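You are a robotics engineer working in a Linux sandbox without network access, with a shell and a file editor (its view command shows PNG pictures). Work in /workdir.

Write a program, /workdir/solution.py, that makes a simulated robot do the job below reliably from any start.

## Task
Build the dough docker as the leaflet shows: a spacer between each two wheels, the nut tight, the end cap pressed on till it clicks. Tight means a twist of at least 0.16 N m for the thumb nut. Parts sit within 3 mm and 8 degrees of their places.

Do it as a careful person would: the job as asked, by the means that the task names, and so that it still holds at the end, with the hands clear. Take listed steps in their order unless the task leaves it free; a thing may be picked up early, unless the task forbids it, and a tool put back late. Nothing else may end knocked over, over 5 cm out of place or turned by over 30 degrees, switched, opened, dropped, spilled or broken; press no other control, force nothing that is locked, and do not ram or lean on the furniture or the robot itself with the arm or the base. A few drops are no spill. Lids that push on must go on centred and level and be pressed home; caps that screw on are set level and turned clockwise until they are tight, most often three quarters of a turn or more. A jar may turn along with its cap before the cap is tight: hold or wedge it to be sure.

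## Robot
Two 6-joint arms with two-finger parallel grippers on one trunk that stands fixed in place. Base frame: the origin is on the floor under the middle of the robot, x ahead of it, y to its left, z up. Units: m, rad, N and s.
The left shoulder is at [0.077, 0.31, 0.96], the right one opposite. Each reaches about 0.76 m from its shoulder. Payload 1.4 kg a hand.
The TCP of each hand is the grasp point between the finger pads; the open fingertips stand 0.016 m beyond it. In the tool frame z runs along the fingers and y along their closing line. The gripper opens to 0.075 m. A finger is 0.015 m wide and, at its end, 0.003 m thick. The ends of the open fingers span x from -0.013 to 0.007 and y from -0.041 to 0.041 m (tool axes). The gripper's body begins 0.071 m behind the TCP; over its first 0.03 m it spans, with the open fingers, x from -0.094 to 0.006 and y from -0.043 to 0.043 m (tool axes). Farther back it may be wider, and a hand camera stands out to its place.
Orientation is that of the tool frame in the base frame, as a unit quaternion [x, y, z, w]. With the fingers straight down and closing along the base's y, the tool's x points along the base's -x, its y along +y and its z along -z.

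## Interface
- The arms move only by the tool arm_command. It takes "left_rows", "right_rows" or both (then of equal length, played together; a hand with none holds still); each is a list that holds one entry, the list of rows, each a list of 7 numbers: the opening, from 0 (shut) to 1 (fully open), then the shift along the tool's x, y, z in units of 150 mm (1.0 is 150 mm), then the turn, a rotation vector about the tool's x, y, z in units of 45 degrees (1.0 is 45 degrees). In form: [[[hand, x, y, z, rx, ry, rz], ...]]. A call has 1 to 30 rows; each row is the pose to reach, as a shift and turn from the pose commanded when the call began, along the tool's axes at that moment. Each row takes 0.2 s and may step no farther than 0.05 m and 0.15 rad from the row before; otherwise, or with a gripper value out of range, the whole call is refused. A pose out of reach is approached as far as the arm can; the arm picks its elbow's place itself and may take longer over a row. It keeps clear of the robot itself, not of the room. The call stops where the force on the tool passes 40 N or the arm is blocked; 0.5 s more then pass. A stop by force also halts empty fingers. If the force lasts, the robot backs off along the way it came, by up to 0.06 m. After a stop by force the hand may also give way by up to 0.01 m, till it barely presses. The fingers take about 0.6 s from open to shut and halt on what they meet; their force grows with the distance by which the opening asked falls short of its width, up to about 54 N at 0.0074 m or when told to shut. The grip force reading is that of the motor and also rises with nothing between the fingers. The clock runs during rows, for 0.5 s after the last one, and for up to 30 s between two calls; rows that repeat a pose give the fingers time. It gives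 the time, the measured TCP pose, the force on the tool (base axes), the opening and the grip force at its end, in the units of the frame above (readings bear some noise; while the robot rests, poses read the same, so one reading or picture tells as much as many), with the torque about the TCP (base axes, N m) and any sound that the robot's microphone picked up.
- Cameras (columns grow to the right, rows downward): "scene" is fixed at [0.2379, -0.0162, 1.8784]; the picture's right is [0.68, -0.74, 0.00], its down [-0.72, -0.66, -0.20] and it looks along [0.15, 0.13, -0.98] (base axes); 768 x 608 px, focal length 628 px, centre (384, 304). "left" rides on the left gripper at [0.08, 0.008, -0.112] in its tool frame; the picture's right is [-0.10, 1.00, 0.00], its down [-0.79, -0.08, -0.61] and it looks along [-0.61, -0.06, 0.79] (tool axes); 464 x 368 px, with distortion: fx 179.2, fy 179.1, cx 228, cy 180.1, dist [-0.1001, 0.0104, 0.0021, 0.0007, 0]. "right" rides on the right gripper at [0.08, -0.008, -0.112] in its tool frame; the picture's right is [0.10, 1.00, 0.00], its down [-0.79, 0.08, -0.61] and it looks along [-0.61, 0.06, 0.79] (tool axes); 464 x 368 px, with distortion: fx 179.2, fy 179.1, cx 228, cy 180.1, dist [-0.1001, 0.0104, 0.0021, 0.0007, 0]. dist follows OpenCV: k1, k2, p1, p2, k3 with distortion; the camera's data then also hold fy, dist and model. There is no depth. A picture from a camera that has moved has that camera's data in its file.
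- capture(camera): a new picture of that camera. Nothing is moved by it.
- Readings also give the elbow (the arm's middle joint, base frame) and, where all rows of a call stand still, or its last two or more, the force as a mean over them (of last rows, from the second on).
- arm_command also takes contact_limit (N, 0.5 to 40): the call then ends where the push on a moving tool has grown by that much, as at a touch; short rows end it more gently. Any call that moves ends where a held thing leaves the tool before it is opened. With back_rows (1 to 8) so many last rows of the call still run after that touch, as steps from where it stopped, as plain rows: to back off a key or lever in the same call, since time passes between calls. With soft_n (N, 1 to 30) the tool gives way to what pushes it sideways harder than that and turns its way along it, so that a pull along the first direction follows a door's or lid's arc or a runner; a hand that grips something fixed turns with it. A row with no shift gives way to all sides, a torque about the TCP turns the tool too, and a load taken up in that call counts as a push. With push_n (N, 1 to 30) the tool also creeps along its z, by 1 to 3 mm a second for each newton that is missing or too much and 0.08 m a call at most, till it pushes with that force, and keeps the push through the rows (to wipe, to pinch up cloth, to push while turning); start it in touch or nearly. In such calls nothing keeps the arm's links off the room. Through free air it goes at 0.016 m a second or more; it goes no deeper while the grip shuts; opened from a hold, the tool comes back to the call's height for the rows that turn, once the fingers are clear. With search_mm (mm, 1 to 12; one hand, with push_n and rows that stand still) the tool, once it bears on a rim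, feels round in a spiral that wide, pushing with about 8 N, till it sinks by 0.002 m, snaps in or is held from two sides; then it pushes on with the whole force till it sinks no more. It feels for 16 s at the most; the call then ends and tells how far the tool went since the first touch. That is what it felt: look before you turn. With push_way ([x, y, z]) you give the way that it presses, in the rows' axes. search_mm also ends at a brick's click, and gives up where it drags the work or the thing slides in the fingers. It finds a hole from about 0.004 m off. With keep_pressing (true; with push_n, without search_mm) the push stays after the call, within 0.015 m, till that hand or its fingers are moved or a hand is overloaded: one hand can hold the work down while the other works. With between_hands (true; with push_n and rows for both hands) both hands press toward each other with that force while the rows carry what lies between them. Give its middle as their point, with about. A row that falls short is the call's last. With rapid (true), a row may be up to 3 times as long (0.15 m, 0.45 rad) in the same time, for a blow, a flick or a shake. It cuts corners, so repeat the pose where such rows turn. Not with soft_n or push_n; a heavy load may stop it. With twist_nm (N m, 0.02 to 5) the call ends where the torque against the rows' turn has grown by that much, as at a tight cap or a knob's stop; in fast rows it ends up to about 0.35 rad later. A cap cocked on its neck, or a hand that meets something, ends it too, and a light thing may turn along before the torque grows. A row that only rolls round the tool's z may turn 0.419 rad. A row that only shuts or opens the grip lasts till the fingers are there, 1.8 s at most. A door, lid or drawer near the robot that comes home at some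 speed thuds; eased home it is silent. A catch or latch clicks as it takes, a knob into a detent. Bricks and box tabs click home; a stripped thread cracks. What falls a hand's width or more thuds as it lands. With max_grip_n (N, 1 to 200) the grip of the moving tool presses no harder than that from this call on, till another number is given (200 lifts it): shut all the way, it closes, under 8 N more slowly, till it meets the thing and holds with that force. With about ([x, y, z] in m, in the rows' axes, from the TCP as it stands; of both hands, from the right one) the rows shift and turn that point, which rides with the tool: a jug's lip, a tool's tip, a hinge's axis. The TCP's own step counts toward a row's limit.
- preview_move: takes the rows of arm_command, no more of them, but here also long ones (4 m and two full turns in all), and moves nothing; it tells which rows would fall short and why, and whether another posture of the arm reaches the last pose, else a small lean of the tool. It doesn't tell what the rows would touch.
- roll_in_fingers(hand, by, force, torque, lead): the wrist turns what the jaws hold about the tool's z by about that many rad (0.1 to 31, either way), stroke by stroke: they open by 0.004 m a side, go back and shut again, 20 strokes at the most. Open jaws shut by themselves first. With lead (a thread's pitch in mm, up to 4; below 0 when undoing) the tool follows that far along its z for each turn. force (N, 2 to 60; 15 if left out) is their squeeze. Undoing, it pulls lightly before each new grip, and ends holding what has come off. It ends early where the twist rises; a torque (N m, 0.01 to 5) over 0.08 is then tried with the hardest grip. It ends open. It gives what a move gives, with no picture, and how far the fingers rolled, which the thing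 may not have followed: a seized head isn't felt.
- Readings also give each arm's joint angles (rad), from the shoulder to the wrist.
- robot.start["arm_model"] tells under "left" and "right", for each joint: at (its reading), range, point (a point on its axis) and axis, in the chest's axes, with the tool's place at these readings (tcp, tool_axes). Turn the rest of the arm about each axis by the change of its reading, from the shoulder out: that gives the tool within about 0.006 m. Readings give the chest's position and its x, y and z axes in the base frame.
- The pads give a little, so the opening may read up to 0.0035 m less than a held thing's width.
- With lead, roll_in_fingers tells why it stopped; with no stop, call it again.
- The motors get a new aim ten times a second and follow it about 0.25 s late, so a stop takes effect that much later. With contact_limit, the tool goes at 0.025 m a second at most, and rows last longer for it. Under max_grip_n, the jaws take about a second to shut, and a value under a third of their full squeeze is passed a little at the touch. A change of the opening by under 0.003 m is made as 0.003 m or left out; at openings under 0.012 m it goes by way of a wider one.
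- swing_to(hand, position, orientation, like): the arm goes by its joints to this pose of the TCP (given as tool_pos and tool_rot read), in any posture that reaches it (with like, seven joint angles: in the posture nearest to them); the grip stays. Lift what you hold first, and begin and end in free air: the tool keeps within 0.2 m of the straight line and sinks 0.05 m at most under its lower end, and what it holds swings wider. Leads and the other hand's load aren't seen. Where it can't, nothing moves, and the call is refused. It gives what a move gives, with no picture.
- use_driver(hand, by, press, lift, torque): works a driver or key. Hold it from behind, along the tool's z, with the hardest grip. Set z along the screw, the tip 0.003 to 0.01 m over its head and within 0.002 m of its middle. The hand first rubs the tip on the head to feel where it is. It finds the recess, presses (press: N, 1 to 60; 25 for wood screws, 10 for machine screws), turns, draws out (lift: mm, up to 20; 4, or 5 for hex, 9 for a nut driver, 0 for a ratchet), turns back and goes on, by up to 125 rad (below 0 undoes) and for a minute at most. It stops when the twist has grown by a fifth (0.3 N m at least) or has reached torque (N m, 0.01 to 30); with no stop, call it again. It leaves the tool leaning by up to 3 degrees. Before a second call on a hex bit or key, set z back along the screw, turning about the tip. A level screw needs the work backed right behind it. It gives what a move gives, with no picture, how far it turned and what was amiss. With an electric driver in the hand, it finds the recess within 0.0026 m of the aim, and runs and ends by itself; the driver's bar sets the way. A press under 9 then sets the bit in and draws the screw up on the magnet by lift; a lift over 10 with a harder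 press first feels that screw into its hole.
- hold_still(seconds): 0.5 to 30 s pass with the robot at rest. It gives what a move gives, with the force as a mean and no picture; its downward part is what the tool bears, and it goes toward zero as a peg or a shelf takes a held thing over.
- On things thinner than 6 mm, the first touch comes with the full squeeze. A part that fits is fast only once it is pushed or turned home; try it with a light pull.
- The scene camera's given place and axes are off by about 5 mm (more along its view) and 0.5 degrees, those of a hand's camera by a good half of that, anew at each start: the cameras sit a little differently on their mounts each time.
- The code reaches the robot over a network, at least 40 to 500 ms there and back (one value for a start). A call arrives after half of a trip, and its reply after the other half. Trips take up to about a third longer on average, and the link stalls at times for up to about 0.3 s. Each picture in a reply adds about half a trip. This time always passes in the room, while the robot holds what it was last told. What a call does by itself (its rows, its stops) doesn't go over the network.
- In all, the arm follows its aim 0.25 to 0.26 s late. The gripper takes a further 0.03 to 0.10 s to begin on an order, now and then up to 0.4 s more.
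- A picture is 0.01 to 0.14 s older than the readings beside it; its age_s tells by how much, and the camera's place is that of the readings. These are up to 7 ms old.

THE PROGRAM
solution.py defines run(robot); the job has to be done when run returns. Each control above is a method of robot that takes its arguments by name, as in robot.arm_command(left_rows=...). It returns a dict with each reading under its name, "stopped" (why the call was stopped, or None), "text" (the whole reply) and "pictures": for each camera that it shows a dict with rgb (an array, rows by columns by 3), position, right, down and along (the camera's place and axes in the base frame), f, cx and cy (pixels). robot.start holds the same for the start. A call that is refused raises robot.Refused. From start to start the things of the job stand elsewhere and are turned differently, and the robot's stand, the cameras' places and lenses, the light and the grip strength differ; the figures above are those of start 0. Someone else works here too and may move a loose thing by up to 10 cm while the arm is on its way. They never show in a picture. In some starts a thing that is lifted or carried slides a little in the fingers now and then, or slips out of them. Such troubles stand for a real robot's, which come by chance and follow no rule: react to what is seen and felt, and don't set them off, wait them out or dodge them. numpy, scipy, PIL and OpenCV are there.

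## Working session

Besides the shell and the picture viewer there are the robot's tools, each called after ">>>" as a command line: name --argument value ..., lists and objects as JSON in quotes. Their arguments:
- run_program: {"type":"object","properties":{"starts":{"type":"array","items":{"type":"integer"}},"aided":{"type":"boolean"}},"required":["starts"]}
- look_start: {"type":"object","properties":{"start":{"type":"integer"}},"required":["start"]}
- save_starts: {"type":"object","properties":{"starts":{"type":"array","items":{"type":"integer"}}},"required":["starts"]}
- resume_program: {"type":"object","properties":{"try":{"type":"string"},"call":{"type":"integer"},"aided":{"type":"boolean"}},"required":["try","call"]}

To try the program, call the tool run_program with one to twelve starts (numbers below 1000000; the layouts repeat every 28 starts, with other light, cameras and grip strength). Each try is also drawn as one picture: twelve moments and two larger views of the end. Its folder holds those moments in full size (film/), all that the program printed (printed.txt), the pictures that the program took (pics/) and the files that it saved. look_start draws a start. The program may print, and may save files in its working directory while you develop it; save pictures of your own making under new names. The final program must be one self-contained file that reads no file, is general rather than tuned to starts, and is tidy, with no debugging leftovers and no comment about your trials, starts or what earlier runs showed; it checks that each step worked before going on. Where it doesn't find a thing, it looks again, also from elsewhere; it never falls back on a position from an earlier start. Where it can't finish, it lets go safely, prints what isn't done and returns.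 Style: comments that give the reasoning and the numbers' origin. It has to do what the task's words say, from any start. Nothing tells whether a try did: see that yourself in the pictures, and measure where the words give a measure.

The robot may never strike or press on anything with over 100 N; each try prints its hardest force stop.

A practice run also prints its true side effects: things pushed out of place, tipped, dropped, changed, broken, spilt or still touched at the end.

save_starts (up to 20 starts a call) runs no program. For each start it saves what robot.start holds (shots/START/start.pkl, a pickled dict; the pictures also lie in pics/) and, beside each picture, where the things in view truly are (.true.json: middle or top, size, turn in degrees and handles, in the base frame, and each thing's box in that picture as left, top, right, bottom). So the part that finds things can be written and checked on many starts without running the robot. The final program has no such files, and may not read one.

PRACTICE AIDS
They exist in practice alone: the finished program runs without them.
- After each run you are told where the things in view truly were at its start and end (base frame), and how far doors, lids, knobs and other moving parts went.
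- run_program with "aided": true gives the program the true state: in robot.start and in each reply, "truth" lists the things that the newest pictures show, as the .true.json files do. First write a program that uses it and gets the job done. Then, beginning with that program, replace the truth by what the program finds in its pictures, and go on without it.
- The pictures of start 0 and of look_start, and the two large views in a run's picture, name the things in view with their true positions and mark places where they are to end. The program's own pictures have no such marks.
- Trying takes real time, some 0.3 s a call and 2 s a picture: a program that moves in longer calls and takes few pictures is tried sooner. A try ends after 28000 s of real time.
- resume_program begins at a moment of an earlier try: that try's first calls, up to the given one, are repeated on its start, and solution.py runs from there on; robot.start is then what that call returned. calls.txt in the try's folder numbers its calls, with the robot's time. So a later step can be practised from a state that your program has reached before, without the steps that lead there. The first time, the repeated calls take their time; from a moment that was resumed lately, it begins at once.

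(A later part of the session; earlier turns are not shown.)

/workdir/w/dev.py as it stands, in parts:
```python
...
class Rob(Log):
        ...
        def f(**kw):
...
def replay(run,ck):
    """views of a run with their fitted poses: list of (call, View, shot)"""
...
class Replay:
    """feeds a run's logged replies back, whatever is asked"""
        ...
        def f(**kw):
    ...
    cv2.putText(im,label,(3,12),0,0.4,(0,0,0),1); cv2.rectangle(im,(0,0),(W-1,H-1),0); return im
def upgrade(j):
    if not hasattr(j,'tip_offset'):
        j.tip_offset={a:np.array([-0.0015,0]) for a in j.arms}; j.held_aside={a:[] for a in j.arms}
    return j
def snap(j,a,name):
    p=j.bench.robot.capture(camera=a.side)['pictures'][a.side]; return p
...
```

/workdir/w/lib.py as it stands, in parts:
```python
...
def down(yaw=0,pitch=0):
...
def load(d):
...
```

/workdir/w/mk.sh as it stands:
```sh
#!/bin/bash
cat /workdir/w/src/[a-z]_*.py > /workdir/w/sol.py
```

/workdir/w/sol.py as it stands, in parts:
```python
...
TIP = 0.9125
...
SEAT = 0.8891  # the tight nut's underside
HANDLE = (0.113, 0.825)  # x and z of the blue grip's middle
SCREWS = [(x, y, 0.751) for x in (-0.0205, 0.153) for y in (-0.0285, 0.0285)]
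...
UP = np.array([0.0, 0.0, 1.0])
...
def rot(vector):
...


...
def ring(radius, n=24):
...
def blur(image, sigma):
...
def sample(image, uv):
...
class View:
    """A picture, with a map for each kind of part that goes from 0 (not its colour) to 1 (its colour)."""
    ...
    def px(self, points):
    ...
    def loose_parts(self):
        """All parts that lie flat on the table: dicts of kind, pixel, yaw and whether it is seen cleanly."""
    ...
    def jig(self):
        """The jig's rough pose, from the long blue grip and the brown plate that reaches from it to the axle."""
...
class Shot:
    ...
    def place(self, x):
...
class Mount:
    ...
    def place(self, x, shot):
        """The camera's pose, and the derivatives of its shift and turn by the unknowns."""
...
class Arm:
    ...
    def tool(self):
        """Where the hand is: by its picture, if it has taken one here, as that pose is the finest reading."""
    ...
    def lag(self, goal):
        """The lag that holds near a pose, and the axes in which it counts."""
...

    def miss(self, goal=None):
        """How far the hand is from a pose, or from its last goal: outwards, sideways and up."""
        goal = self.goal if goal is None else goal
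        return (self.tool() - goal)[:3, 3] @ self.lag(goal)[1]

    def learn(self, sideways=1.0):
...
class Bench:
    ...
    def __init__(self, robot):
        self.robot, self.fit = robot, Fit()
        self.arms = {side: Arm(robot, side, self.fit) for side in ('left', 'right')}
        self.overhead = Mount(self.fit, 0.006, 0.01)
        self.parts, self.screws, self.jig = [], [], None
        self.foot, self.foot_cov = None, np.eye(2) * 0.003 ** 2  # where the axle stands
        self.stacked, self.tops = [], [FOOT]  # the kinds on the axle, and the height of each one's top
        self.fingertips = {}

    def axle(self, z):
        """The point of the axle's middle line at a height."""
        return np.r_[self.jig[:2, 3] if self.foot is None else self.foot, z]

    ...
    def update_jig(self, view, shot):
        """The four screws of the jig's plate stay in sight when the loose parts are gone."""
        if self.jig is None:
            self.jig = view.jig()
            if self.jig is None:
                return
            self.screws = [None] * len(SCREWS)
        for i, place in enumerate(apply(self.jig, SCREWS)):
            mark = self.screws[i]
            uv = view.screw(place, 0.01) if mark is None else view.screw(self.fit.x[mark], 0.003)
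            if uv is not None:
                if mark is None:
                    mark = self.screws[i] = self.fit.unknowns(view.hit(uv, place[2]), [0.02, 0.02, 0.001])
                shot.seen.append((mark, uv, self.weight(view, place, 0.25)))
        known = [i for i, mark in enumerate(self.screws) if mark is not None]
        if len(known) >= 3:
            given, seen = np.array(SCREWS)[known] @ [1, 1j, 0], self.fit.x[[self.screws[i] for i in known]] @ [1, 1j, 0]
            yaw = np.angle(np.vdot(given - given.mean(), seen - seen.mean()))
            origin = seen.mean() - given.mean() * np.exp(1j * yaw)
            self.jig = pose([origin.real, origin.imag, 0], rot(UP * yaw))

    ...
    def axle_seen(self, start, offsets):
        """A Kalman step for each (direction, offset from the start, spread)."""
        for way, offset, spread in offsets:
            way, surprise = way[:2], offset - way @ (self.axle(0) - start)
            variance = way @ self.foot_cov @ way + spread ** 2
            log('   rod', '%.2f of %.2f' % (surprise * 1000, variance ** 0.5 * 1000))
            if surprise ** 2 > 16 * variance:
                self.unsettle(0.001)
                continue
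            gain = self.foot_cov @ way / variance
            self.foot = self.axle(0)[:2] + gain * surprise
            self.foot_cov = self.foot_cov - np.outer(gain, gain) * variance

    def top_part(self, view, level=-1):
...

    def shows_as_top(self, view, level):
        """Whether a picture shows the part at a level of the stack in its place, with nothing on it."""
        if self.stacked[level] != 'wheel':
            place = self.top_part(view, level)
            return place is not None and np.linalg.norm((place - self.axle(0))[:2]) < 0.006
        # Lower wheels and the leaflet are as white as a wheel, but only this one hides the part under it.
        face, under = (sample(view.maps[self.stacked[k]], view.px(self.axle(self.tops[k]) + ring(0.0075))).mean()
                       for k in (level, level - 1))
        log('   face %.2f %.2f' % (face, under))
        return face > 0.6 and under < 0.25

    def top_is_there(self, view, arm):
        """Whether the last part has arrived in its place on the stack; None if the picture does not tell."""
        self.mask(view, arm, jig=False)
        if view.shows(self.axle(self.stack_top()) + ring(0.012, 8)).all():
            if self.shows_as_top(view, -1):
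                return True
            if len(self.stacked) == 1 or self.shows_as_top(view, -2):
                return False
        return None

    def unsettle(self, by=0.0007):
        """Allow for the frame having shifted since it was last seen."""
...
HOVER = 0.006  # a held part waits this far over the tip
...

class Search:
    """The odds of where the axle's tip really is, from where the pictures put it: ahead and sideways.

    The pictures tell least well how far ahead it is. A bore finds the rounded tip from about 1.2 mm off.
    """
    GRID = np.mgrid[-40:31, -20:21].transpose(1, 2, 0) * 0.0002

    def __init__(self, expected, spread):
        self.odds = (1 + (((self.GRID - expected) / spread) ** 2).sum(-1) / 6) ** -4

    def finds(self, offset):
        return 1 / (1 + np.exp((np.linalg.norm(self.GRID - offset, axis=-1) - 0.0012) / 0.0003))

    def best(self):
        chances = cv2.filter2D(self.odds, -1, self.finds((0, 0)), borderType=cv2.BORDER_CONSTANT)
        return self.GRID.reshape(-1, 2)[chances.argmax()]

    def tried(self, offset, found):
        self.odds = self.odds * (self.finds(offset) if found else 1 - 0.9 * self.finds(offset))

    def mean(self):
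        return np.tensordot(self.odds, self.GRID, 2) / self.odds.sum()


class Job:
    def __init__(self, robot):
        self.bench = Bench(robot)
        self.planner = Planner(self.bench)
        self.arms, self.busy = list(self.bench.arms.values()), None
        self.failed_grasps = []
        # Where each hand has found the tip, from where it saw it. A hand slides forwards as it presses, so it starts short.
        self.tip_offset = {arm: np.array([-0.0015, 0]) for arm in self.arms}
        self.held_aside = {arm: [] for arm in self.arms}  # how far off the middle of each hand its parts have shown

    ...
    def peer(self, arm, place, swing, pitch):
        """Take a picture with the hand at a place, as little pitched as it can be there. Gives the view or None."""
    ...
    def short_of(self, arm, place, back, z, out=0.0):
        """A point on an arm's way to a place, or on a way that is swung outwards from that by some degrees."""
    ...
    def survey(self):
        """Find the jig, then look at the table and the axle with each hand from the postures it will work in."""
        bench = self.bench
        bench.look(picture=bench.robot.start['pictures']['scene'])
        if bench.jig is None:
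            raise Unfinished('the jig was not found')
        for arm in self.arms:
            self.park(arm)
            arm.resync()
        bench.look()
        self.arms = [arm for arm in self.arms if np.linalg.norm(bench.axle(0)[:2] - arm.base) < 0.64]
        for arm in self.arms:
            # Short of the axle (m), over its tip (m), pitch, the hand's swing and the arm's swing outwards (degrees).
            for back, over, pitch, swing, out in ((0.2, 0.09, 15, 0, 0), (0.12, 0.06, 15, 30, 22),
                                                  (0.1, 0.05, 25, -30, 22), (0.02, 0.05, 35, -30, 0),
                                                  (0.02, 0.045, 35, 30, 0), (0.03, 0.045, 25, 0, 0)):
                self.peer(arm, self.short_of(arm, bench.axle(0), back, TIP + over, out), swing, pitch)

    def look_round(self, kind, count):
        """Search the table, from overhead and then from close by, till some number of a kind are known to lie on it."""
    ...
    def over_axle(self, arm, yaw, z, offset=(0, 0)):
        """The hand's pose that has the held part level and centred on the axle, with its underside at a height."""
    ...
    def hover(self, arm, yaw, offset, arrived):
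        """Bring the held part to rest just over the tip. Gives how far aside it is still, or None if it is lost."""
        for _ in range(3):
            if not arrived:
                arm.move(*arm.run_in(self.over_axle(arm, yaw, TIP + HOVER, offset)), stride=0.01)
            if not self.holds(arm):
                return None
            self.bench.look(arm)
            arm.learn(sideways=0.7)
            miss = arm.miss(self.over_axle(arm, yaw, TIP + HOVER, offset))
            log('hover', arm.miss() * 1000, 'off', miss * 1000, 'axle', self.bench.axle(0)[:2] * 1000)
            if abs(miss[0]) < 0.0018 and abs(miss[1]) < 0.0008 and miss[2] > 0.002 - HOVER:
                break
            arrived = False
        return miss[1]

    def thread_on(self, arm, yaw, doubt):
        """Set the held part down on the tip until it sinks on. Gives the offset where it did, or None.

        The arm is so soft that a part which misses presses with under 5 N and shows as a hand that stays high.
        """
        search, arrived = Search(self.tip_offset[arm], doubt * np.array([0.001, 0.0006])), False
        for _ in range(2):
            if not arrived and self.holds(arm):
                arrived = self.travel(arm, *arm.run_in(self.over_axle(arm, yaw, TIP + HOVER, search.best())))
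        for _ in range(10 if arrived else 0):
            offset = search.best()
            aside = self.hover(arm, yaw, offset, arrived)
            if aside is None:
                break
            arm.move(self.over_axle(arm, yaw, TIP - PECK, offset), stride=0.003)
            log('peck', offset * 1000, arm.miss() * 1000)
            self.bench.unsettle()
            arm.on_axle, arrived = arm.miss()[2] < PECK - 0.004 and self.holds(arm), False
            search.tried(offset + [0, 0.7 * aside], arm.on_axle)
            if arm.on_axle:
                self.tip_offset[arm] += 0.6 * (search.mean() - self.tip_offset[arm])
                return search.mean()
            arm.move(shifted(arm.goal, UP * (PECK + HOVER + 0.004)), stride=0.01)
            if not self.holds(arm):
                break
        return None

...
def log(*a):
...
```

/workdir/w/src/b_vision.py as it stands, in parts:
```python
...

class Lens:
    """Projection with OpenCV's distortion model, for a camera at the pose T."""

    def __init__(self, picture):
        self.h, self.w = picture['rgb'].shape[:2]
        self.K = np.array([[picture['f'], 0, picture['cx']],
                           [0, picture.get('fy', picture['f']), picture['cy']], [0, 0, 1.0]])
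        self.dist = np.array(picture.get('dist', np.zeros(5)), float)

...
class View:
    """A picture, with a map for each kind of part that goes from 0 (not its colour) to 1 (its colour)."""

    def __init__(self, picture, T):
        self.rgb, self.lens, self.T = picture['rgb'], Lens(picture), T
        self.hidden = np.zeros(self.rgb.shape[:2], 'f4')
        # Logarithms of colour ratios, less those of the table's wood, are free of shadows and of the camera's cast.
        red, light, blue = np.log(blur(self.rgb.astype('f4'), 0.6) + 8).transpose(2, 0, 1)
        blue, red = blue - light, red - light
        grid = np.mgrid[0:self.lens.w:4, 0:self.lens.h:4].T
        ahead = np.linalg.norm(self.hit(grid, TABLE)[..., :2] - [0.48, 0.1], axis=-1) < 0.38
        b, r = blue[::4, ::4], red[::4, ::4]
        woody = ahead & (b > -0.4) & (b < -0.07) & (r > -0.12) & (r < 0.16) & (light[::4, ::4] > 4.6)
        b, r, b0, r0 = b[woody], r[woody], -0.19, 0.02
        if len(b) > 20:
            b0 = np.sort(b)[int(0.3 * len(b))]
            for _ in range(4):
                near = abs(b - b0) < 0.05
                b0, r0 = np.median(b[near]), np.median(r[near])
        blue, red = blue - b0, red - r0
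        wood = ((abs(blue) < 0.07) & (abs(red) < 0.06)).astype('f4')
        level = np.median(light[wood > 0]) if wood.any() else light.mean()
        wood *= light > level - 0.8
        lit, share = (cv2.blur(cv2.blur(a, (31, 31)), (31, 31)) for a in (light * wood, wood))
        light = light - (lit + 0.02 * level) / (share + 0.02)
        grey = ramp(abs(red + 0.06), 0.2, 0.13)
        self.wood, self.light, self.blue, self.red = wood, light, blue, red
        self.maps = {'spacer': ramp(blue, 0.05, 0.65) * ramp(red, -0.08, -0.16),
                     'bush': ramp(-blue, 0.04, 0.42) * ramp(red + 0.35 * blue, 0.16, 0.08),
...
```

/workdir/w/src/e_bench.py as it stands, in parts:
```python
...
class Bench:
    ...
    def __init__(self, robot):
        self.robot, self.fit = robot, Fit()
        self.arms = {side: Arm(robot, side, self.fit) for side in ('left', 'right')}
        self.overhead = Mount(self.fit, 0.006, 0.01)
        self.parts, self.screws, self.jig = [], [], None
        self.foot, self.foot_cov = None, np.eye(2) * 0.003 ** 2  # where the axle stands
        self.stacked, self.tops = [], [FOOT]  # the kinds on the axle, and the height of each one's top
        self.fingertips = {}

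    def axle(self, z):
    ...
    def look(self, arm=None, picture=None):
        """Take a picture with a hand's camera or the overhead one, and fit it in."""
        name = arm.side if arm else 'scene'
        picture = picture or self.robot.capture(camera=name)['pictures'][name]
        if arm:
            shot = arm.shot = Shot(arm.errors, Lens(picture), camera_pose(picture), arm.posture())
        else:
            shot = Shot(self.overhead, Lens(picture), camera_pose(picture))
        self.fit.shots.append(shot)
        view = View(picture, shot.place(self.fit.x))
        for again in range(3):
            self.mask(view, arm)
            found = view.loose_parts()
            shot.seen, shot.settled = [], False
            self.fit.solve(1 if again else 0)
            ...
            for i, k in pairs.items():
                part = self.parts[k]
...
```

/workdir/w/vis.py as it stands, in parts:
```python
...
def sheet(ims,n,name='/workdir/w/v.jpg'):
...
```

```bash
cd /workdir/w; cat > t45.py <<'E'
import sys,re,os,numpy as np
for run in sorted(os.listdir('/workdir/runs')):
    if not run.startswith(sys.argv[1]) or run=='025_start2': continue
    S=[]
    for l in open(f'/workdir/runs/{run}/log.txt'):
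        n=list(map(float,re.findall(r'-?\d+\.?\d*(?:e-?\d+)?',l)))
        if l.startswith('---'): w=l.split(); S.append([w[1][0]+w[2][0]+' p%d'%n[4],0,''])
        elif l.startswith('over'): S[-1][0]+=' o(%.0f %.0f %.0f)'%tuple(n[:3])
        elif l.startswith('down'): S[-1][0]+=' d(%.1f %.1f %.1f)'%tuple(n[:3])
        elif l.startswith('grasp off'): S[-1][0]+=' g(%.1f %.1f %.1f) w%.1f'%tuple(n[:4])
        elif l.startswith('held px'): S[-1][0]+=' px(%.1f %.1f %.2f)'%tuple(n[:3])
        elif l.startswith('held uns'): S[-1][0]+=' ?%.2f'%n[0]
        elif l.startswith('bad'): S[-1][0]+=' BAD%.1f'%(n[0]*1000)
        elif l.startswith('peck'): S[-1][1]+=1; S[-1][2]='to(%.1f %.1f)'%(n[0]+n[2],n[1]+n[3]) if n[4]<5 else 'FAIL'
    print(run)
    for k,c,t in S:
        if k[0]==sys.argv[2]: print(' ',k,'n',c,t)
E
python t45.py 025 w
```

```text
025_start10
  wr p35 o(-3 0 6) d(0.8 -0.3 -2.3) BAD54.4 n 0 
  wl p35 o(1 -0 -6) d(-0.8 0.1 1.7) g(-0.8 0.4 1.3) w31.0 ?0.69 n 1 to(-0.1 -1.5)
  wl p30 o(-2 1 1) d(0.7 -0.2 -0.0) g(1.0 -0.5 0.5) w31.3 px(0.3 -0.5 0.96) n 1 to(-1.0 -0.7)
  wl p35 o(0 -1 4) d(-1.6 0.6 -3.9) g(4.8 -0.7 0.9) w31.2 ?0.73 n 2 to(-2.3 -0.9)
  wl p35 o(0 -0 -2) d(0.7 -0.4 -0.6) g(1.4 0.0 1.1) w31.0 ?0.70 n 1 to(-0.8 -0.7)
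  wl p35 o(-0 -1 -0) d(0.5 -0.7 -0.6) g(2.5 0.2 2.0) w31.2 px(3.1 1.2 0.89) n 4 to(1.2 -1.8)
  wl p35 o(1 -1 2) d(0.1 -0.5 -1.6) g(3.4 -0.7 1.2) w31.2 px(3.1 0.5 0.89) n 6 to(0.4 -0.7)
  wl p35 o(-1 0 -0) d(-0.8 -0.6 -1.7) g(2.1 -0.9 1.2) w31.2 ?0.73 n 1 to(-0.9 -0.5)
025_start12
  wl p35 o(-1 0 1) d(-0.0 0.9 -0.8) g(2.6 -0.3 0.8) w31.1 px(-2.3 1.0 0.89) n 1 to(-1.3 -0.3)
  wl p30 o(-1 -0 -1) d(-0.1 0.3 -0.5) g(0.6 0.3 -0.2) w31.3 px(-2.6 -0.1 0.86) n 1 to(-1.7 0.2)
  wl p35 o(1 1 1) d(-1.1 0.8 -0.8) g(1.1 -0.4 1.0) w31.2 px(0.7 1.2 0.93) n 1 to(-0.8 -0.5)
  wl p35 o(0 -2 2) d(-0.8 0.5 -0.8) g(1.8 -0.1 1.2) w31.1 px(-2.5 0.6 0.86) n 1 to(-1.5 -0.6)
  wl p35 o(-2 -0 -0) d(-0.1 0.4 -1.8) g(3.4 -0.3 1.7) w31.2 px(-0.1 0.5 0.97) n 1 to(-1.9 -1.0)
  wl p35 o(2 0 0) d(0.2 -0.9 -0.3) g(2.1 -1.8 0.6) w31.2 px(-1.5 0.8 0.96) n 1 to(-2.0 0.6)
  wl p35 o(-0 -1 2) d(-0.3 0.5 -1.1) g(1.0 -0.1 0.0) w31.2 px(0.9 0.0 0.92) n 2 to(-0.7 0.3)
025_start16
  wl p35 o(-1 -0 -0) d(1.1 0.8 -0.8) g(2.0 0.6 0.0) w31.2 px(-2.3 0.8 0.91) n 1 to(-1.2 -0.7)
  wl p30 o(1 1 -0) d(-0.4 -0.1 0.3) g(-0.6 -1.0 -0.2) w31.2 px(-2.9 -0.9 0.85) n 1 to(-1.6 -0.6)
  wl p35 o(-0 1 1) d(-2.0 -0.4 -1.5) g(1.4 -0.4 0.1) w31.2 px(-3.3 0.7 0.81) n 1 to(-0.6 -0.3)
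  wl p35 o(1 -2 1) d(-1.9 1.8 -2.7) g(1.0 1.0 -0.4) w31.2 px(-3.5 0.3 0.86) n 1 to(-1.5 -0.2)
  wl p35 o(-2 -0 -2) d(-1.9 -0.4 -0.6) g(-1.3 0.1 -0.6) w31.2 px(-3.8 -1.0 0.84) n 1 to(-1.8 -0.8)
  wl p35 o(0 1 1) d(0.2 0.1 -0.6) g(0.4 -0.0 -0.4) w31.2 px(1.5 -1.0 0.85) n 1 to(-1.5 -1.1)
  wl p35 o(1 2 2) d(0.4 0.3 -0.7) g(1.5 -0.1 0.8) w31.2 px(-3.7 0.2 0.83) n 1 to(-0.7 -0.8)
025_start3
  wl p35 o(2 -2 3) o(-1 0 -2) d(0.1 0.2 -0.8) g(2.2 1.5 1.5) w31.1 ?0.70 n 1 to(-1.3 -0.4)
  wl p35 o(-1 -2 3) d(-0.7 1.8 -0.5) g(-0.1 1.5 0.3) w31.1 px(-3.5 0.8 0.84) n 1 to(-0.4 -0.8)
  wl p30 o(1 1 1) d(1.8 -1.3 -1.9) g(5.3 0.4 -0.2) w31.3 ?0.67 n 1 to(-1.9 -0.9)
  wl p30 o(-5 -1 -2) o(3 0 1) d(0.7 -0.0 -0.7) g(2.4 0.2 0.9) w31.1 ?0.71 n 1 to(-2.1 -0.6)
  wl p40 o(-1 -2 -1) d(0.3 0.8 0.6) g(0.8 1.4 1.1) w31.1 px(-1.4 1.3 0.80) n 1 to(-1.1 -0.6)
  wl p44 o(0 2 -0) d(0.6 -0.1 -0.1) g(0.7 0.1 1.3) w31.1 px(-0.4 1.2 0.86) n 2 to(-1.8 -0.6)
  wl p25 n 0 
  wl p20 n 0 
  wl p20 o(-4 -0 -2) o(1 0 1) n 0 
  wl p20 n 0 
  wl p30 o(1 0 1) d(0.0 -0.7 -0.6) g(2.1 -0.6 0.3) w31.3 px(0.1 1.2 0.95) n 2 to(-1.1 -0.8)
025_start5
  wr p35 o(2 -2 -0) d(-1.9 0.2 -1.3) g(1.3 0.2 0.4) w31.1 px(-0.1 1.4 0.95) n 1 to(-2.1 -0.9)
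  wl p35 o(0 2 5) d(0.7 0.2 -2.4) BAD54.4 n 0 
  wl p35 o(0 -2 -2) d(0.7 -1.9 1.0) g(3.6 -0.5 1.4) w31.1 px(3.0 2.8 0.88) n 10 FAIL
  wl p35 o(2 0 2) d(-1.6 0.2 0.2) g(0.8 1.1 2.0) w31.1 px(2.3 0.5 0.85) n 3 to(0.4 0.0)
  wr p35 o(1 -4 2) o(0 0 0) d(-3.1 3.0 -2.8) g(2.1 1.6 0.2) w31.1 ?0.73 n 1 to(-4.1 0.2)
  wr p35 o(1 -4 2) o(-1 2 0) d(-1.4 2.0 -2.1) g(2.2 0.9 0.2) w31.1 px(-0.8 0.5 0.96) n 1 to(-3.0 0.7)
  wl p35 o(-0 0 2) d(-2.7 -0.4 -2.4) g(2.2 -1.0 1.6) w31.1 px(2.7 0.8 0.79) n 1 to(-0.2 0.1)
  wl p35 o(-1 -1 -1) d(0.3 0.5 -1.3) g(2.3 1.5 1.4) w31.1 ?0.76 n 10 FAIL
  wl p35 o(0 -1 -2) d(0.1 -0.3 -0.2) g(2.4 0.6 1.5) w31.1 px(2.5 1.1 0.85) n 1 to(0.9 -0.2)
  wl p35 o(-0 1 2) d(-2.7 -0.0 -2.7) g(3.5 0.7 1.6) w31.1 ?0.75 n 10 FAIL
  wr p25 o(-3 -3 -0) o(2 1 2) d(0.1 1.7 0.4) g(2.7 0.4 2.4) w31.1 ?0.62 n 4 to(-2.8 -0.0)
025_start6
  wl p35 o(-1 -2 -1) d(-1.2 1.3 0.0) g(1.2 1.2 0.6) w31.1 px(-1.7 1.4 0.82) n 1 to(-3.6 0.2)
  wl p30 o(1 -1 0) d(0.6 1.0 -1.0) g(3.5 0.7 0.8) w31.3 ?0.66 n 1 to(-4.2 0.7)
  wl p30 o(-0 -0 -0) d(0.1 0.3 1.1) g(2.1 0.1 1.0) w31.3 px(2.6 1.3 0.89) n 1 to(-3.4 0.4)
  wl p35 o(3 0 2) o(-1 0 0) d(-3.9 0.6 -2.9) g(1.8 -0.3 1.0) w31.1 px(3.5 1.1 0.78) n 1 to(-4.0 -0.1)
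  wl p35 o(-1 0 2) d(-1.4 -0.6 -3.0) g(3.7 -0.8 0.9) w31.1 px(-0.2 1.5 0.91) n 1 to(-4.9 -0.4)
  wl p35 o(-2 -1 3) d(-1.9 0.6 -2.7) BAD41.6 n 0 
  wl p40 o(1 1 -2) d(-2.9 0.7 -2.4) g(2.1 -1.1 1.3) w31.1 px(1.2 1.7 0.83) n 1 to(-3.4 -0.8)
  wl p40 o(0 -0 2) d(-2.1 0.5 -3.6) g(2.8 0.0 0.7) w31.1 ?0.77 o(-4 -1 -4) o(1 -1 2) n 1 to(-5.3 -0.2)
025_start7
  wl p35 o(2 1 3) d(0.1 0.4 1.8) g(1.2 -0.9 2.4) w31.4 px(0.7 2.6 0.96) n 4 to(0.9 -0.4)
  wl p35 o(1 -3 2) o(-1 -0 1) d(-1.3 3.1 -0.7) g(0.7 1.9 0.5) w31.4 px(2.4 0.3 0.89) n 2 to(-0.7 0.5)
  wl p35 o(0 -1 1) d(-0.3 0.9 -2.1) g(4.1 -0.5 2.3) w31.0 ?0.66 n 5 to(0.0 0.5)
  wl p35 o(0 -1 1) d(-2.2 0.4 -2.8) g(2.7 -0.8 2.6) w31.0 ?0.67 n 10 FAIL
  wl p35 o(-0 -2 -0) d(-3.0 1.1 -2.9) g(3.6 -0.4 1.9) w31.4 ?0.77 n 9 to(-3.0 1.4)
  wl p35 o(1 -1 -3) d(-1.7 -0.2 -1.2) g(2.1 -0.2 1.7) w31.4 px(-0.6 0.9 0.95) n 1 to(-1.6 1.1)
  wl p35 o(-1 0 -0) d(-1.7 0.1 0.6) g(-0.2 -0.6 1.1) w31.4 px(1.8 -0.2 0.87) n 1 to(-2.2 1.7)
  wl p35 o(2 -0 2) d(-3.3 0.1 -3.2) g(1.2 -2.0 1.7) w31.0 ?0.67 n 1 to(-3.1 1.5)
025_start8
  wl p35 o(-0 1 1) d(0.6 -1.1 1.7) g(1.1 -0.9 2.0) w31.3 px(1.0 0.1 0.86) n 1 to(-0.5 -0.7)
  wl p35 o(1 0 4) d(0.5 0.2 -0.7) g(1.7 1.1 0.3) w31.3 px(-1.4 1.2 0.94) n 2 to(-1.2 -0.2)
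  wl p35 o(0 -0 -0) d(-0.2 -0.4 -0.6) g(-0.2 0.6 -0.3) w31.3 ?0.72 n 1 to(-0.6 -1.5)
  wl p35 n 0 
  wl p35 o(-0 -0 2) d(-0.0 0.3 -1.6) g(1.6 0.5 -0.1) w31.3 ?0.75 n 1 to(-2.2 -0.9)
  wl p35 o(0 1 -1) d(-0.1 -0.3 -0.9) g(1.2 0.4 0.1) w31.3 px(-1.1 0.7 0.96) n 1 to(-2.0 -1.2)
  wl p35 o(0 0 1) d(-0.5 -0.2 -0.9) g(1.6 0.3 0.6) w31.3 px(0.8 0.6 0.88) n 1 to(-1.0 -0.1)
  wl p35 o(0 1 2) d(-0.4 0.1 -1.7) g(2.5 -0.2 1.0) w31.3 px(1.1 1.1 0.89) n 2 to(-0.9 0.3)
025_start9
  wl p30 o(-1 -0 -3) d(0.3 0.1 0.2) g(2.9 -0.0 -0.1) w31.1 ?0.73 n 1 to(-2.5 -0.1)
  wl p35 o(1 -1 2) d(-0.8 -0.4 -0.8) g(1.8 -0.4 -0.3) w31.1 ?0.71 n 1 to(-1.7 -0.7)
  wl p35 o(-0 -0 -1) d(-0.3 0.5 -0.3) g(1.2 0.1 -0.7) w31.1 ?0.76 n 1 to(-2.9 0.2)
  wl p35 o(-1 -2 -3) d(-0.3 1.6 0.6) g(0.2 1.1 -0.9) w31.1 px(-2.1 -0.3 0.93) n 1 to(-1.8 -0.1)
  wl p35 o(-1 -3 -1) o(-2 1 -1) d(-1.8 2.0 -1.6) g(1.7 1.3 -0.2) w31.1 ?0.68 n 1 to(-3.1 0.2)
  wl p35 o(1 -0 -0) d(-1.9 -0.2 -1.3) g(0.4 -0.5 -0.1) w31.1 ?0.78 n 3 to(-1.9 0.1)
  wl p35 o(-0 -1 -1) d(-3.3 0.1 -3.7) g(0.5 -0.3 -0.6) w31.1 ?0.71 n 5 to(-1.7 -0.1)
```

```bash
cd /workdir/w; cp -r src src_025; python - <<'E'
import re
def sub(f,a,b):
    s=open('src/'+f).read(); assert s.count(a)==1,(f,a,s.count(a)); open('src/'+f,'w').write(s.replace(a,b))
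sub('e_bench.py',"""        self.foot, self.foot_cov = None, np.eye(2) * 0.003 ** 2  # where the axle stands
""","""        # How far the axle stands from the jig's origin. Kept like this, it follows when the fit moves the whole scene.
        self.creep, self.creep_cov = np.zeros(2), np.eye(2) * 0.0012 ** 2
""")
sub('e_bench.py',"return np.r_[self.jig[:2, 3] if self.foot is None else self.foot, z]","return np.r_[self.jig[:2, 3] + self.creep, z]")
sub('e_bench.py',"""            gain = self.foot_cov @ way / variance
            self.foot = self.axle(0)[:2] + gain * surprise
            self.foot_cov = self.foot_cov - np.outer(gain, gain) * variance
""","""            gain, axes = self.creep_cov @ way / variance, self.jig[:2, :2]
            self.creep = axes @ np.clip((self.creep + gain * surprise) @ axes, *FRAME_PLAY)
            self.creep_cov = self.creep_cov - np.outer(gain, gain) * variance
""")
s=open('src/e_bench.py').read().replace('foot_cov','creep_cov'); open('src/e_bench.py','w').write(s)
sub('e_bench.py',"if len(known) >= 3:","if len(known) >= 2:")
sub('a_base.py',"HANDLE = (","FRAME_PLAY = (-0.003, -0.003), (0.012, 0.003)  # the jig's blocks let the frame slide only towards its handle\nHANDLE = (")
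sub('e_bench.py',"""            if len(self.stacked) == 1 or self.shows_as_top(view, -2):
                return False
""","""            if self.shows_as_top(view, -2) if len(self.stacked) > 1 else self.shade(view, 0, 0) < 0.15:
                return False
""")
sub('e_bench.py',"""        face, under = (sample(view.maps[self.stacked[k]], view.px(self.axle(self.tops[k]) + ring(0.0075))).mean()
                       for k in (level, level - 1))
        log('   face %.2f %.2f' % (face, under))
        return face > 0.6 and under < 0.25
""","""        log('   face %.2f %.2f' % (self.share_shown(view, level), self.share_shown(view, level - 1)))
        return self.share_shown(view, level) > 0.6 and self.share_shown(view, level - 1) < 0.25
""")
sub('e_bench.py',"self.shade(view, 0, 0) < 0.15","self.share_shown(view, -1) < 0.15")
sub('e_bench.py',"""    def shows_as_top(self""","""    def share_shown(self, view, level):
        \"\"\"How much of the upper face of the part at a level of the stack has that part's colour in a picture.\"\"\"
        return sample(view.maps[self.stacked[level]], view.px(self.axle(self.tops[level]) + ring(0.0075))).mean()

    def shows_as_top(self""")
sub('g_job.py',open('src/g_job.py').read().split('class Search:')[1].split('class Job:')[0],'''
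    """The odds of where a held part seats on the axle, from where the pictures put that: ahead and sideways.

    The pictures tell least well how far ahead it is. A bore finds the rounded tip from about 1.2 mm aside or beyond,
    and from twice as far short of it, since a hand slides forwards as it presses.
    """
    GRID = np.mgrid[-20:21, -10:11].reshape(2, -1).T * 0.0003

    def __init__(self, expected, spread):
        self.places = expected + self.GRID
        self.odds = (1 + ((self.GRID / spread) ** 2).sum(-1) / 6) ** -4

    def finds(self, offsets):
        off = (self.places - offsets[..., None, :] - [0.0006, 0]) / [0.0017, 0.0012]
        return 1 / (1 + np.exp((np.linalg.norm(off, axis=-1) - 1) / 0.25))

    def best(self):
        return self.places[(self.finds(self.places) @ self.odds).argmax()]

    def missed(self, offset):
        self.odds = self.odds * (1 - 0.9 * self.finds(offset))


''')
sub('g_job.py',"""        # Where each hand has found the tip, from where it saw it. A hand slides forwards as it presses, so it starts short.
        self.tip_offset = {arm: np.array([-0.0015, 0]) for arm in self.arms}
""","""        self.seats = {arm: [(-0.0018, 0)] for arm in self.arms}  # where each hand's parts have seated on the axle
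""")
sub('g_job.py',"""Gives how far aside it is still, or None if it is lost.\"\"\"""","""Gives how far off it is still, or None if it is lost.\"\"\"""")
sub('g_job.py',"""            miss = arm.miss(self.over_axle(arm, yaw, TIP + HOVER, offset))
""","""            miss = arm.miss(self.over_axle(arm, yaw, TIP + HOVER, offset), yaw)
""")
sub('g_job.py',"        return miss[1]\n","        return miss[:2]\n")
sub('g_job.py',"Search(self.tip_offset[arm], doubt * np.array([0.001, 0.0006])), False","Search(np.median(self.seats[arm][-5:], 0), doubt * np.array([0.001, 0.0006])), False")
sub('g_job.py',"""            aside = self.hover(arm, yaw, offset, arrived)
            if aside is None:""","""            miss = self.hover(arm, yaw, offset, arrived)
            if miss is None:""")
sub('g_job.py',"""            search.tried(offset + [0, 0.7 * aside], arm.on_axle)
            if arm.on_axle:
                self.tip_offset[arm] += 0.6 * (search.mean() - self.tip_offset[arm])
                return search.mean()
""","""            if arm.on_axle:
                # The axle has drawn the hand to the seat, less 0.6 mm by which its run-in wears off on the way down.
                self.seats[arm].append(offset + arm.miss(yaw=yaw)[:2] + [0, 0.0006])
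                return self.seats[arm][-1]
            search.missed(offset + 0.7 * miss)
""")
sub('g_job.py',"log('peck', offset * 1000, arm.miss() * 1000)","log('peck', offset * 1000, arm.miss(yaw=yaw) * 1000)")
sub('d_arm.py','''    def miss(self, goal=None):
        """How far the hand is from a pose, or from its last goal: outwards, sideways and up."""
        goal = self.goal if goal is None else goal
        return (self.tool() - goal)[:3, 3] @ self.lag(goal)[1]
''','''    def miss(self, goal=None, yaw=None):
        """How far the hand is from a pose, or from its last goal: outwards or along a heading, sideways and up."""
        goal = self.goal if goal is None else goal
        return (self.tool() - goal)[:3, 3] @ (self.lag(goal)[1] if yaw is None else rot(UP * yaw))
''')
sub('g_job.py',"""                self.peer(arm, self.short_of(arm, bench.axle(0), back, TIP + over, out), swing, pitch)
""","""                self.peer(arm, self.short_of(arm, bench.axle(0), back, TIP + over, out), swing, pitch)
            bench.unsettle()
""")
E
./mk.sh; grep -n "tip_offset\|foot" sol.py dev.py | head; python - <<'E'
import sys; sys.path.insert(0,'/workdir/w')
from sol import *
import time
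np.set_printoptions(precision=1,suppress=True)
for d in (1,1.4,2):
    s=Search(np.array([-0.0018,0]),d*np.array([.001,.0006])); t=time.time()
    for i in range(10):
        o=s.best(); print(o*1000,end=' '); s.missed(o)
    print(time.time()-t)
E
cat > t46.py <<'E'
from dev import *
import sys
for run in sys.argv[1:]:
    r=Replay(run); j=Job(r); sol.log=lambda *a:None
    try: j.survey()
    except Exception as e: print('!',repr(e))
    print(run,j.bench.creep*1000,np.sqrt(np.diag(j.bench.creep_cov))*1000)
E
python t46.py $(ls ../runs | grep ^025)
```

```text
sol.py:364:    def rod(self, foot, cov, lowest):
sol.py:365:        """Measure the axle, expected at a foot point with a covariance: a list of (level direction, offset, spread).
sol.py:370:        sight = foot + UP * THREAD - self.T[:3, 3]
sol.py:377:        points = foot + s[:, None] * across + z[:, None, None] * UP
dev.py:88:    if not hasattr(j,'tip_offset'):
dev.py:89:        j.tip_offset={a:np.array([-0.0015,0]) for a in j.arms}; j.held_aside={a:[] for a in j.arms}
[-2.4  0. ] [-2.4  0. ] [-2.4  0. ] [-4.2  0. ] [-0.6  0. ] [-2.4 -1.5] [-2.4  1.5] [0. 0.] [-4.8  0. ] [-4.2 -1.5] 0.23699951171875
[-2.4  0. ] [-2.4  0. ] [-4.2  0. ] [-0.6  0. ] [-2.4 -1.5] [-2.4  1.5] [-5.1  0. ] [0.3 0. ] [-4.5 -1.5] [-0.3  1.5] 0.21650266647338867
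[-2.4  0. ] [-3.6  0. ] [-0.3  0. ] [-2.4 -1.5] [-2.4  1.5] [-5.4  0. ] [ 0.6 -0.9] [0.  1.5] [-4.8 -1.8] [-4.8  1.8] 0.21369099617004395
025_start10 [-0.01  0.27] [0.75 0.75]
025_start12 [-0.09  0.01] [0.75 0.75]
025_start16 [ 0.19 -0.01] [0.75 0.75]
025_start2 [ 0.09 -0.42] [0.75 0.75]
025_start3 [0.73 0.26] [0.77 0.73]
025_start5 [-0.13 -0.11] [0.76 0.75]
025_start6 [ 0.33 -0.37] [0.75 0.76]
025_start7 [ 0.52 -0.  ] [0.76 0.75]
025_start8 [0.49 0.45] [0.75 0.75]
025_start9 [0.19 0.14] [0.76 0.78]
```

```bash
cd /workdir/w; sed -i 's/doubt \* np.array(\[0.001, 0.0006\])/doubt * np.array([0.0012, 0.0007])/' src/g_job.py; ./mk.sh; grep -n -A45 "no plan wheel \[array" ../runs/025_start3/log.txt | grep -v rod | cut -c1-150 | head -50; sed -n 288,345p ../runs/025_start3/calls.txt | grep capture | tr '\n' ';'
```

```text
348:! no plan wheel [array([0.15, 0.44, 0.74])]
349-drag wheel [0.15 0.44 0.74] left [116.55 -94.82  -6.39] [0.   0.07 0.  ]
350-! direct match 0.95
351-over [ 0.81  1.44 -1.18]
352-drag down [-4.55 -1.32 -1.47] [1.5 1.  4.8]
353-drag end [-17.44  -3.36  -1.49] [ 0.4 -2.5  2.4]
354---- wheel left [0.15 0.51 0.74] [109.2   25.    10.51] t 484.2
355-! direct match 0.00
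356-! struck off
357-! no plan wheel []
358---- wheel left [0.15 0.5  0.74] [110.19  20.    10.51] t 495.3
359-! direct match 0.00
360-! struck off
361-! no plan wheel []
362---- wheel left [0.15 0.5  0.74] [110.1   20.    10.51] t 506.1
363-! direct match 0.00
364-! struck off
365-! no plan wheel []
366-drag wheel [0.15 0.5  0.74] left [ -13.95 -166.3    24.16] [0.03 0.02 0.  ]
367-! direct match 0.93
368-over [-3.73 -0.32 -1.64]
369-! direct match 0.92
370-over [1.26 0.36 1.31]
371-drag down [ 0.42 -0.16 -1.71] [-0.4  1.6  6.8]
372-drag end [-13.4    4.09  -1.5 ] [-0.9 -2.   1.6]
373---- wheel left [0.17 0.51 0.74] [110.13  20.    10.51] t 532.8
374-! direct match 0.00
375-! struck off
376-! no plan wheel []
377---- wheel left [0.17 0.51 0.74] [ 1.45 30.   10.51] t 544.8
378-over [1.47 0.08 1.4 ]
379-down [ 0.04 -0.7  -0.55]
380-grasp off [ 2.13 -0.56  0.31] width 31.3
381-held px [0.14 1.21] score 0.95
382-held [ 5.48 -0.74 15.06]
383-   top spacer 0.97
387-hover [-1.66 -0.02 -0.93] off [-1.69 -0.39 -0.93] axle [425.17 368.13]
388-peck [-6.2  0. ] [ 4.97 -0.52  5.04]
389-   top spacer 0.98
393-hover [ 0.6   0.   -0.16] off [ 0.63 -0.19 -0.16] axle [425.1  368.31]
290 466.1 s capture;292 469.1 s capture;294 475.1 s capture;298 484.4 s capture;300 490.6 s capture;302 495.5 s capture;304 501.2 s capture;306 506.4 s capture;308 512.1 s capture;310 517.2 s capture;312 522.4 s capture;314 524.7 s capture;318 533.0 s capture;320 540.2 s capture;322 545.0 s capture;324 549.5 s capture;327 553.3 s capture;330 561.4 s capture;334 566.8 s capture;340 574.8 s capture;342 579.1 s capture;344 581.2 s capture;
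```

```bash
cd /workdir/w; python - <<'E'
from dev import *
L=load('/workdir/runs/025_start3')
ims=[]
for c in (294,298,300,302,318,324):
    p=list(L[c][2]['pictures'].values())[0]['rgb'][...,::-1].copy()
    p=cv2.resize(p,(580,460)); cv2.putText(p,str(c),(3,14),0,0.5,(0,0,255),1); ims.append(p)
sheet(ims,3)
E
```

```text
(no output)
```

View /workdir/w/v.jpg

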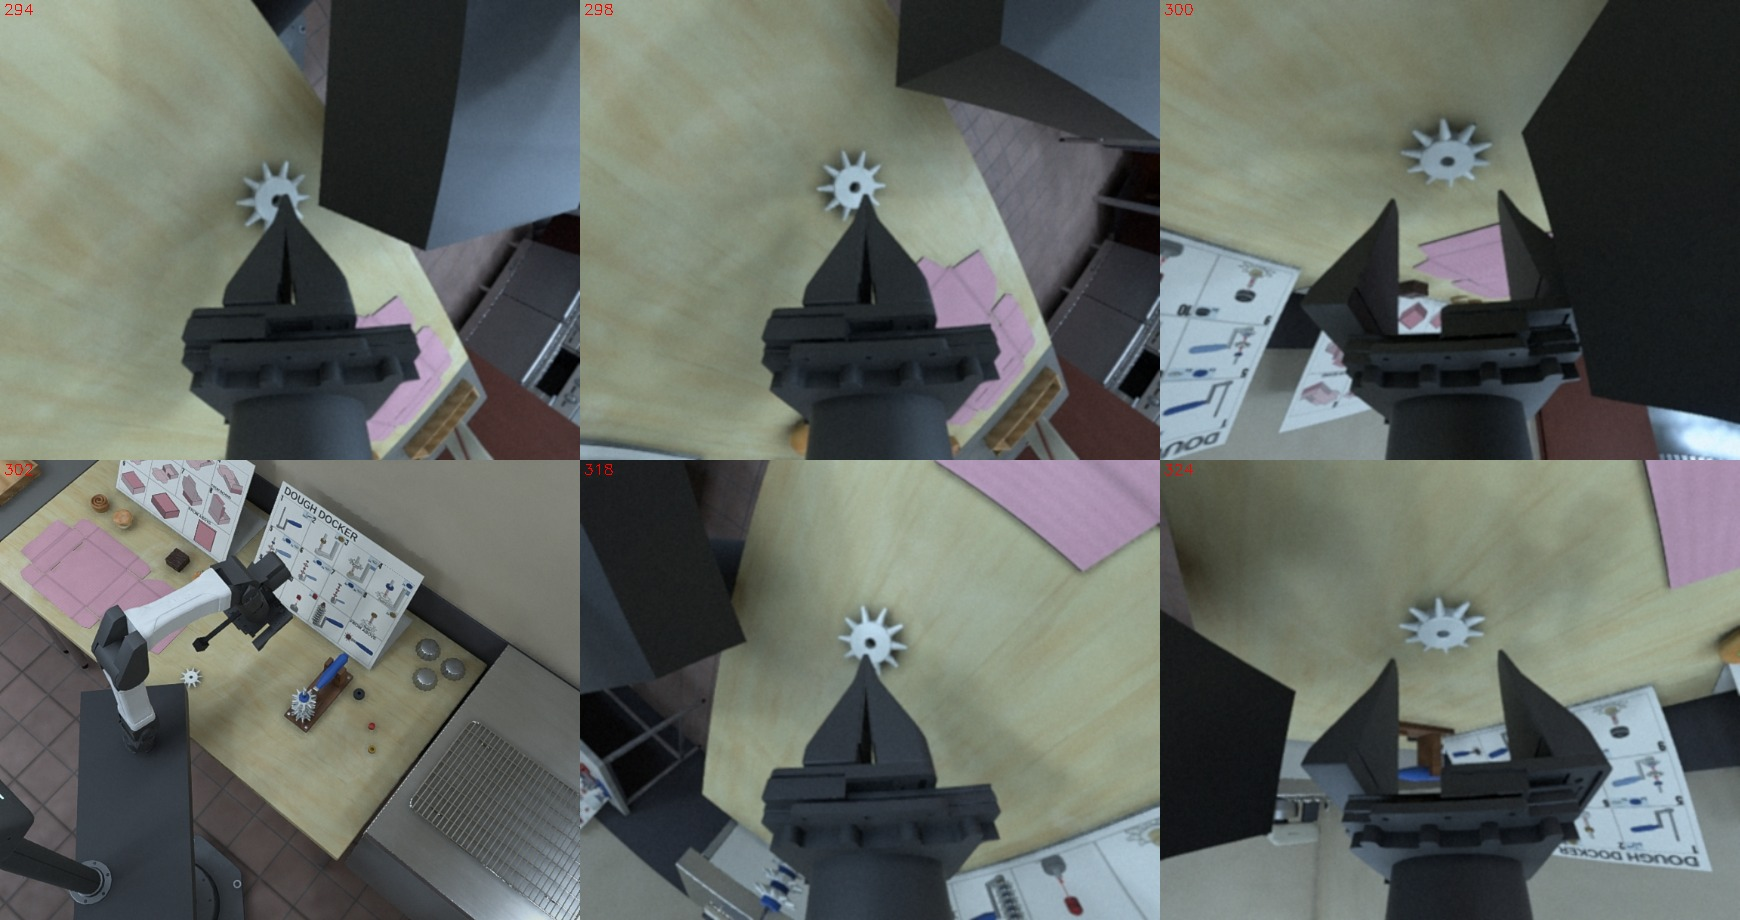

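```bash
cd /workdir/w; cat > t47.py <<'E'
from dev import *
import inspect
run='025_start3'
j,out=replay(run,run+'_s17'); b=j.bench
ims=[]
for i,c,p,sh in out:
    if i in (298,300,304,320,324) or i%40==0:
        v=View(p,sh.place(b.fit.x))
        red, light, blue = np.log(blur(v.rgb.astype('f4'), 0.6) + 8).transpose(2, 0, 1)
        print(i,'b0 %.3f r0 %.3f'%((blue-light-v.blue).mean(),(red-light-v.red).mean()),'wood %.2f'%v.wood.mean(),[f['kind'] for f in v.loose_parts()])
        if i in (300,324): ims+= [cv2.cvtColor((m*255).astype('u1'),cv2.COLOR_GRAY2BGR) for m in (v.maps['wheel'],v.wood)]
sheet(ims,4)
E
python t47.py
```

```text
40 b0 -0.138 r0 -0.059 wood 0.46 ['wheel']
80 b0 -0.133 r0 -0.060 wood 0.21 ['bush', 'wheel', 'wheel', 'spacer', 'spacer', 'spacer', 'spacer', 'spacer', 'nut', 'cap']
240 b0 -0.135 r0 -0.057 wood 0.33 ['bush']
280 b0 -0.142 r0 -0.057 wood 0.19 ['bush', 'cap']
298 b0 -0.122 r0 -0.061 wood 0.49 ['wheel']
300 b0 -0.190 r0 0.020 wood 0.07 []
304 b0 -0.190 r0 0.020 wood 0.07 []
320 b0 -0.190 r0 0.020 wood 0.08 []
324 b0 -0.141 r0 -0.054 wood 0.44 ['wheel']
```

View /workdir/w/v.jpg

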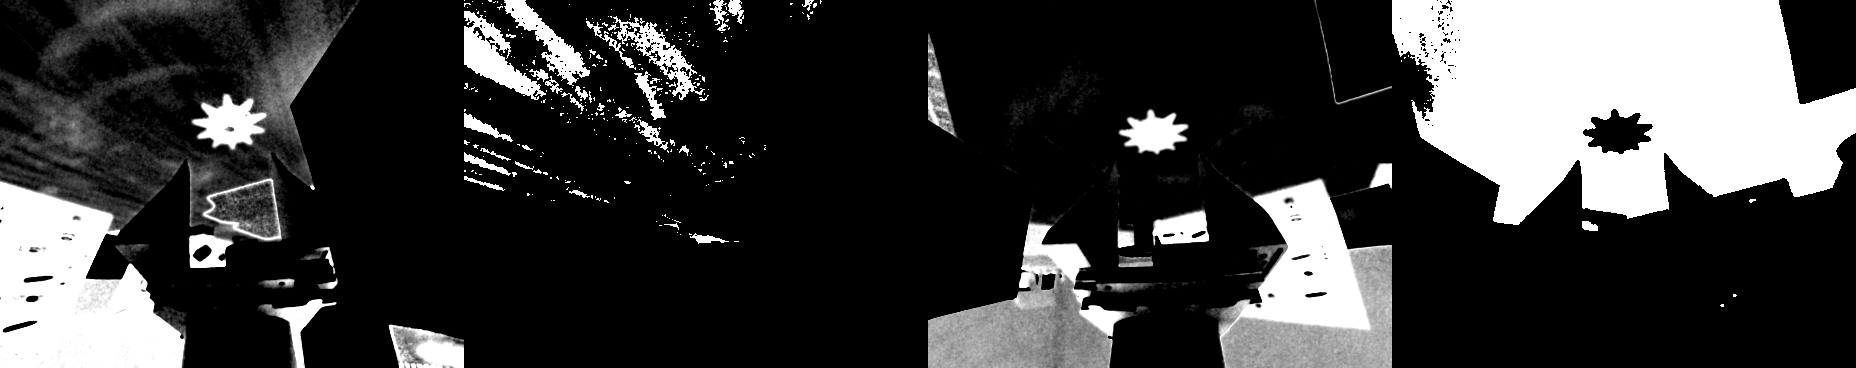

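```bash
cd /workdir/w; cat > ed.py <<'E'
def sub(f,a,b):
    s=open('/workdir/w/src/'+f).read(); assert s.count(a)==1,(f,a,s.count(a)); open('/workdir/w/src/'+f,'w').write(s.replace(a,b))
E
python - <<'E'
from ed import sub
sub('b_vision.py','''    """A picture, with a map for each kind of part that goes from 0 (not its colour) to 1 (its colour)."""

    def __init__(self, picture, T):''','''    """A picture, with a map for each kind of part that goes from 0 (not its colour) to 1 (its colour).

    cast is the colour that the table's wood had in this camera before; it serves if little of the table is in view.
    """

    def __init__(self, picture, T, cast=(-0.19, 0.02)):''')
sub('b_vision.py',"b, r, b0, r0 = b[woody], r[woody], -0.19, 0.02\n        if len(b) > 20:","b, r, (b0, r0) = b[woody], r[woody], cast\n        if len(b) > 300:")
sub('b_vision.py',"        blue, red = blue - b0, red - r0\n","        blue, red, self.cast = blue - b0, red - r0, (b0, r0)\n")
sub('e_bench.py',"""        view = View(picture, shot.place(self.fit.x))
""","""        view = View(picture, shot.place(self.fit.x), self.casts.get(name, WOOD))
        self.casts[name] = view.cast
""")
sub('b_vision.py',"cast=(-0.19, 0.02)):","cast=WOOD):")
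sub('b_vision.py',"class Lens:","WOOD = (-0.19, 0.02)  # the table's colour to a camera with no cast: the logarithms of blue and of red over green\n\n\nclass Lens:")
sub('e_bench.py',"        self.fingertips = {}\n","        self.fingertips, self.casts = {}, {}\n")
E
./mk.sh; python t46.py 025_start3 025_start2; python - <<'E'
import re
s=open('/workdir/w/dev.py').read()
i=s.index('def upgrade'); k=s.index('def snap')
open('/workdir/w/dev.py','w').write(s[:i]+s[k:])
E
```

```text
025_start3 [0.73 0.26] [0.77 0.73]
025_start2 [ 0.09 -0.42] [0.75 0.75]
```

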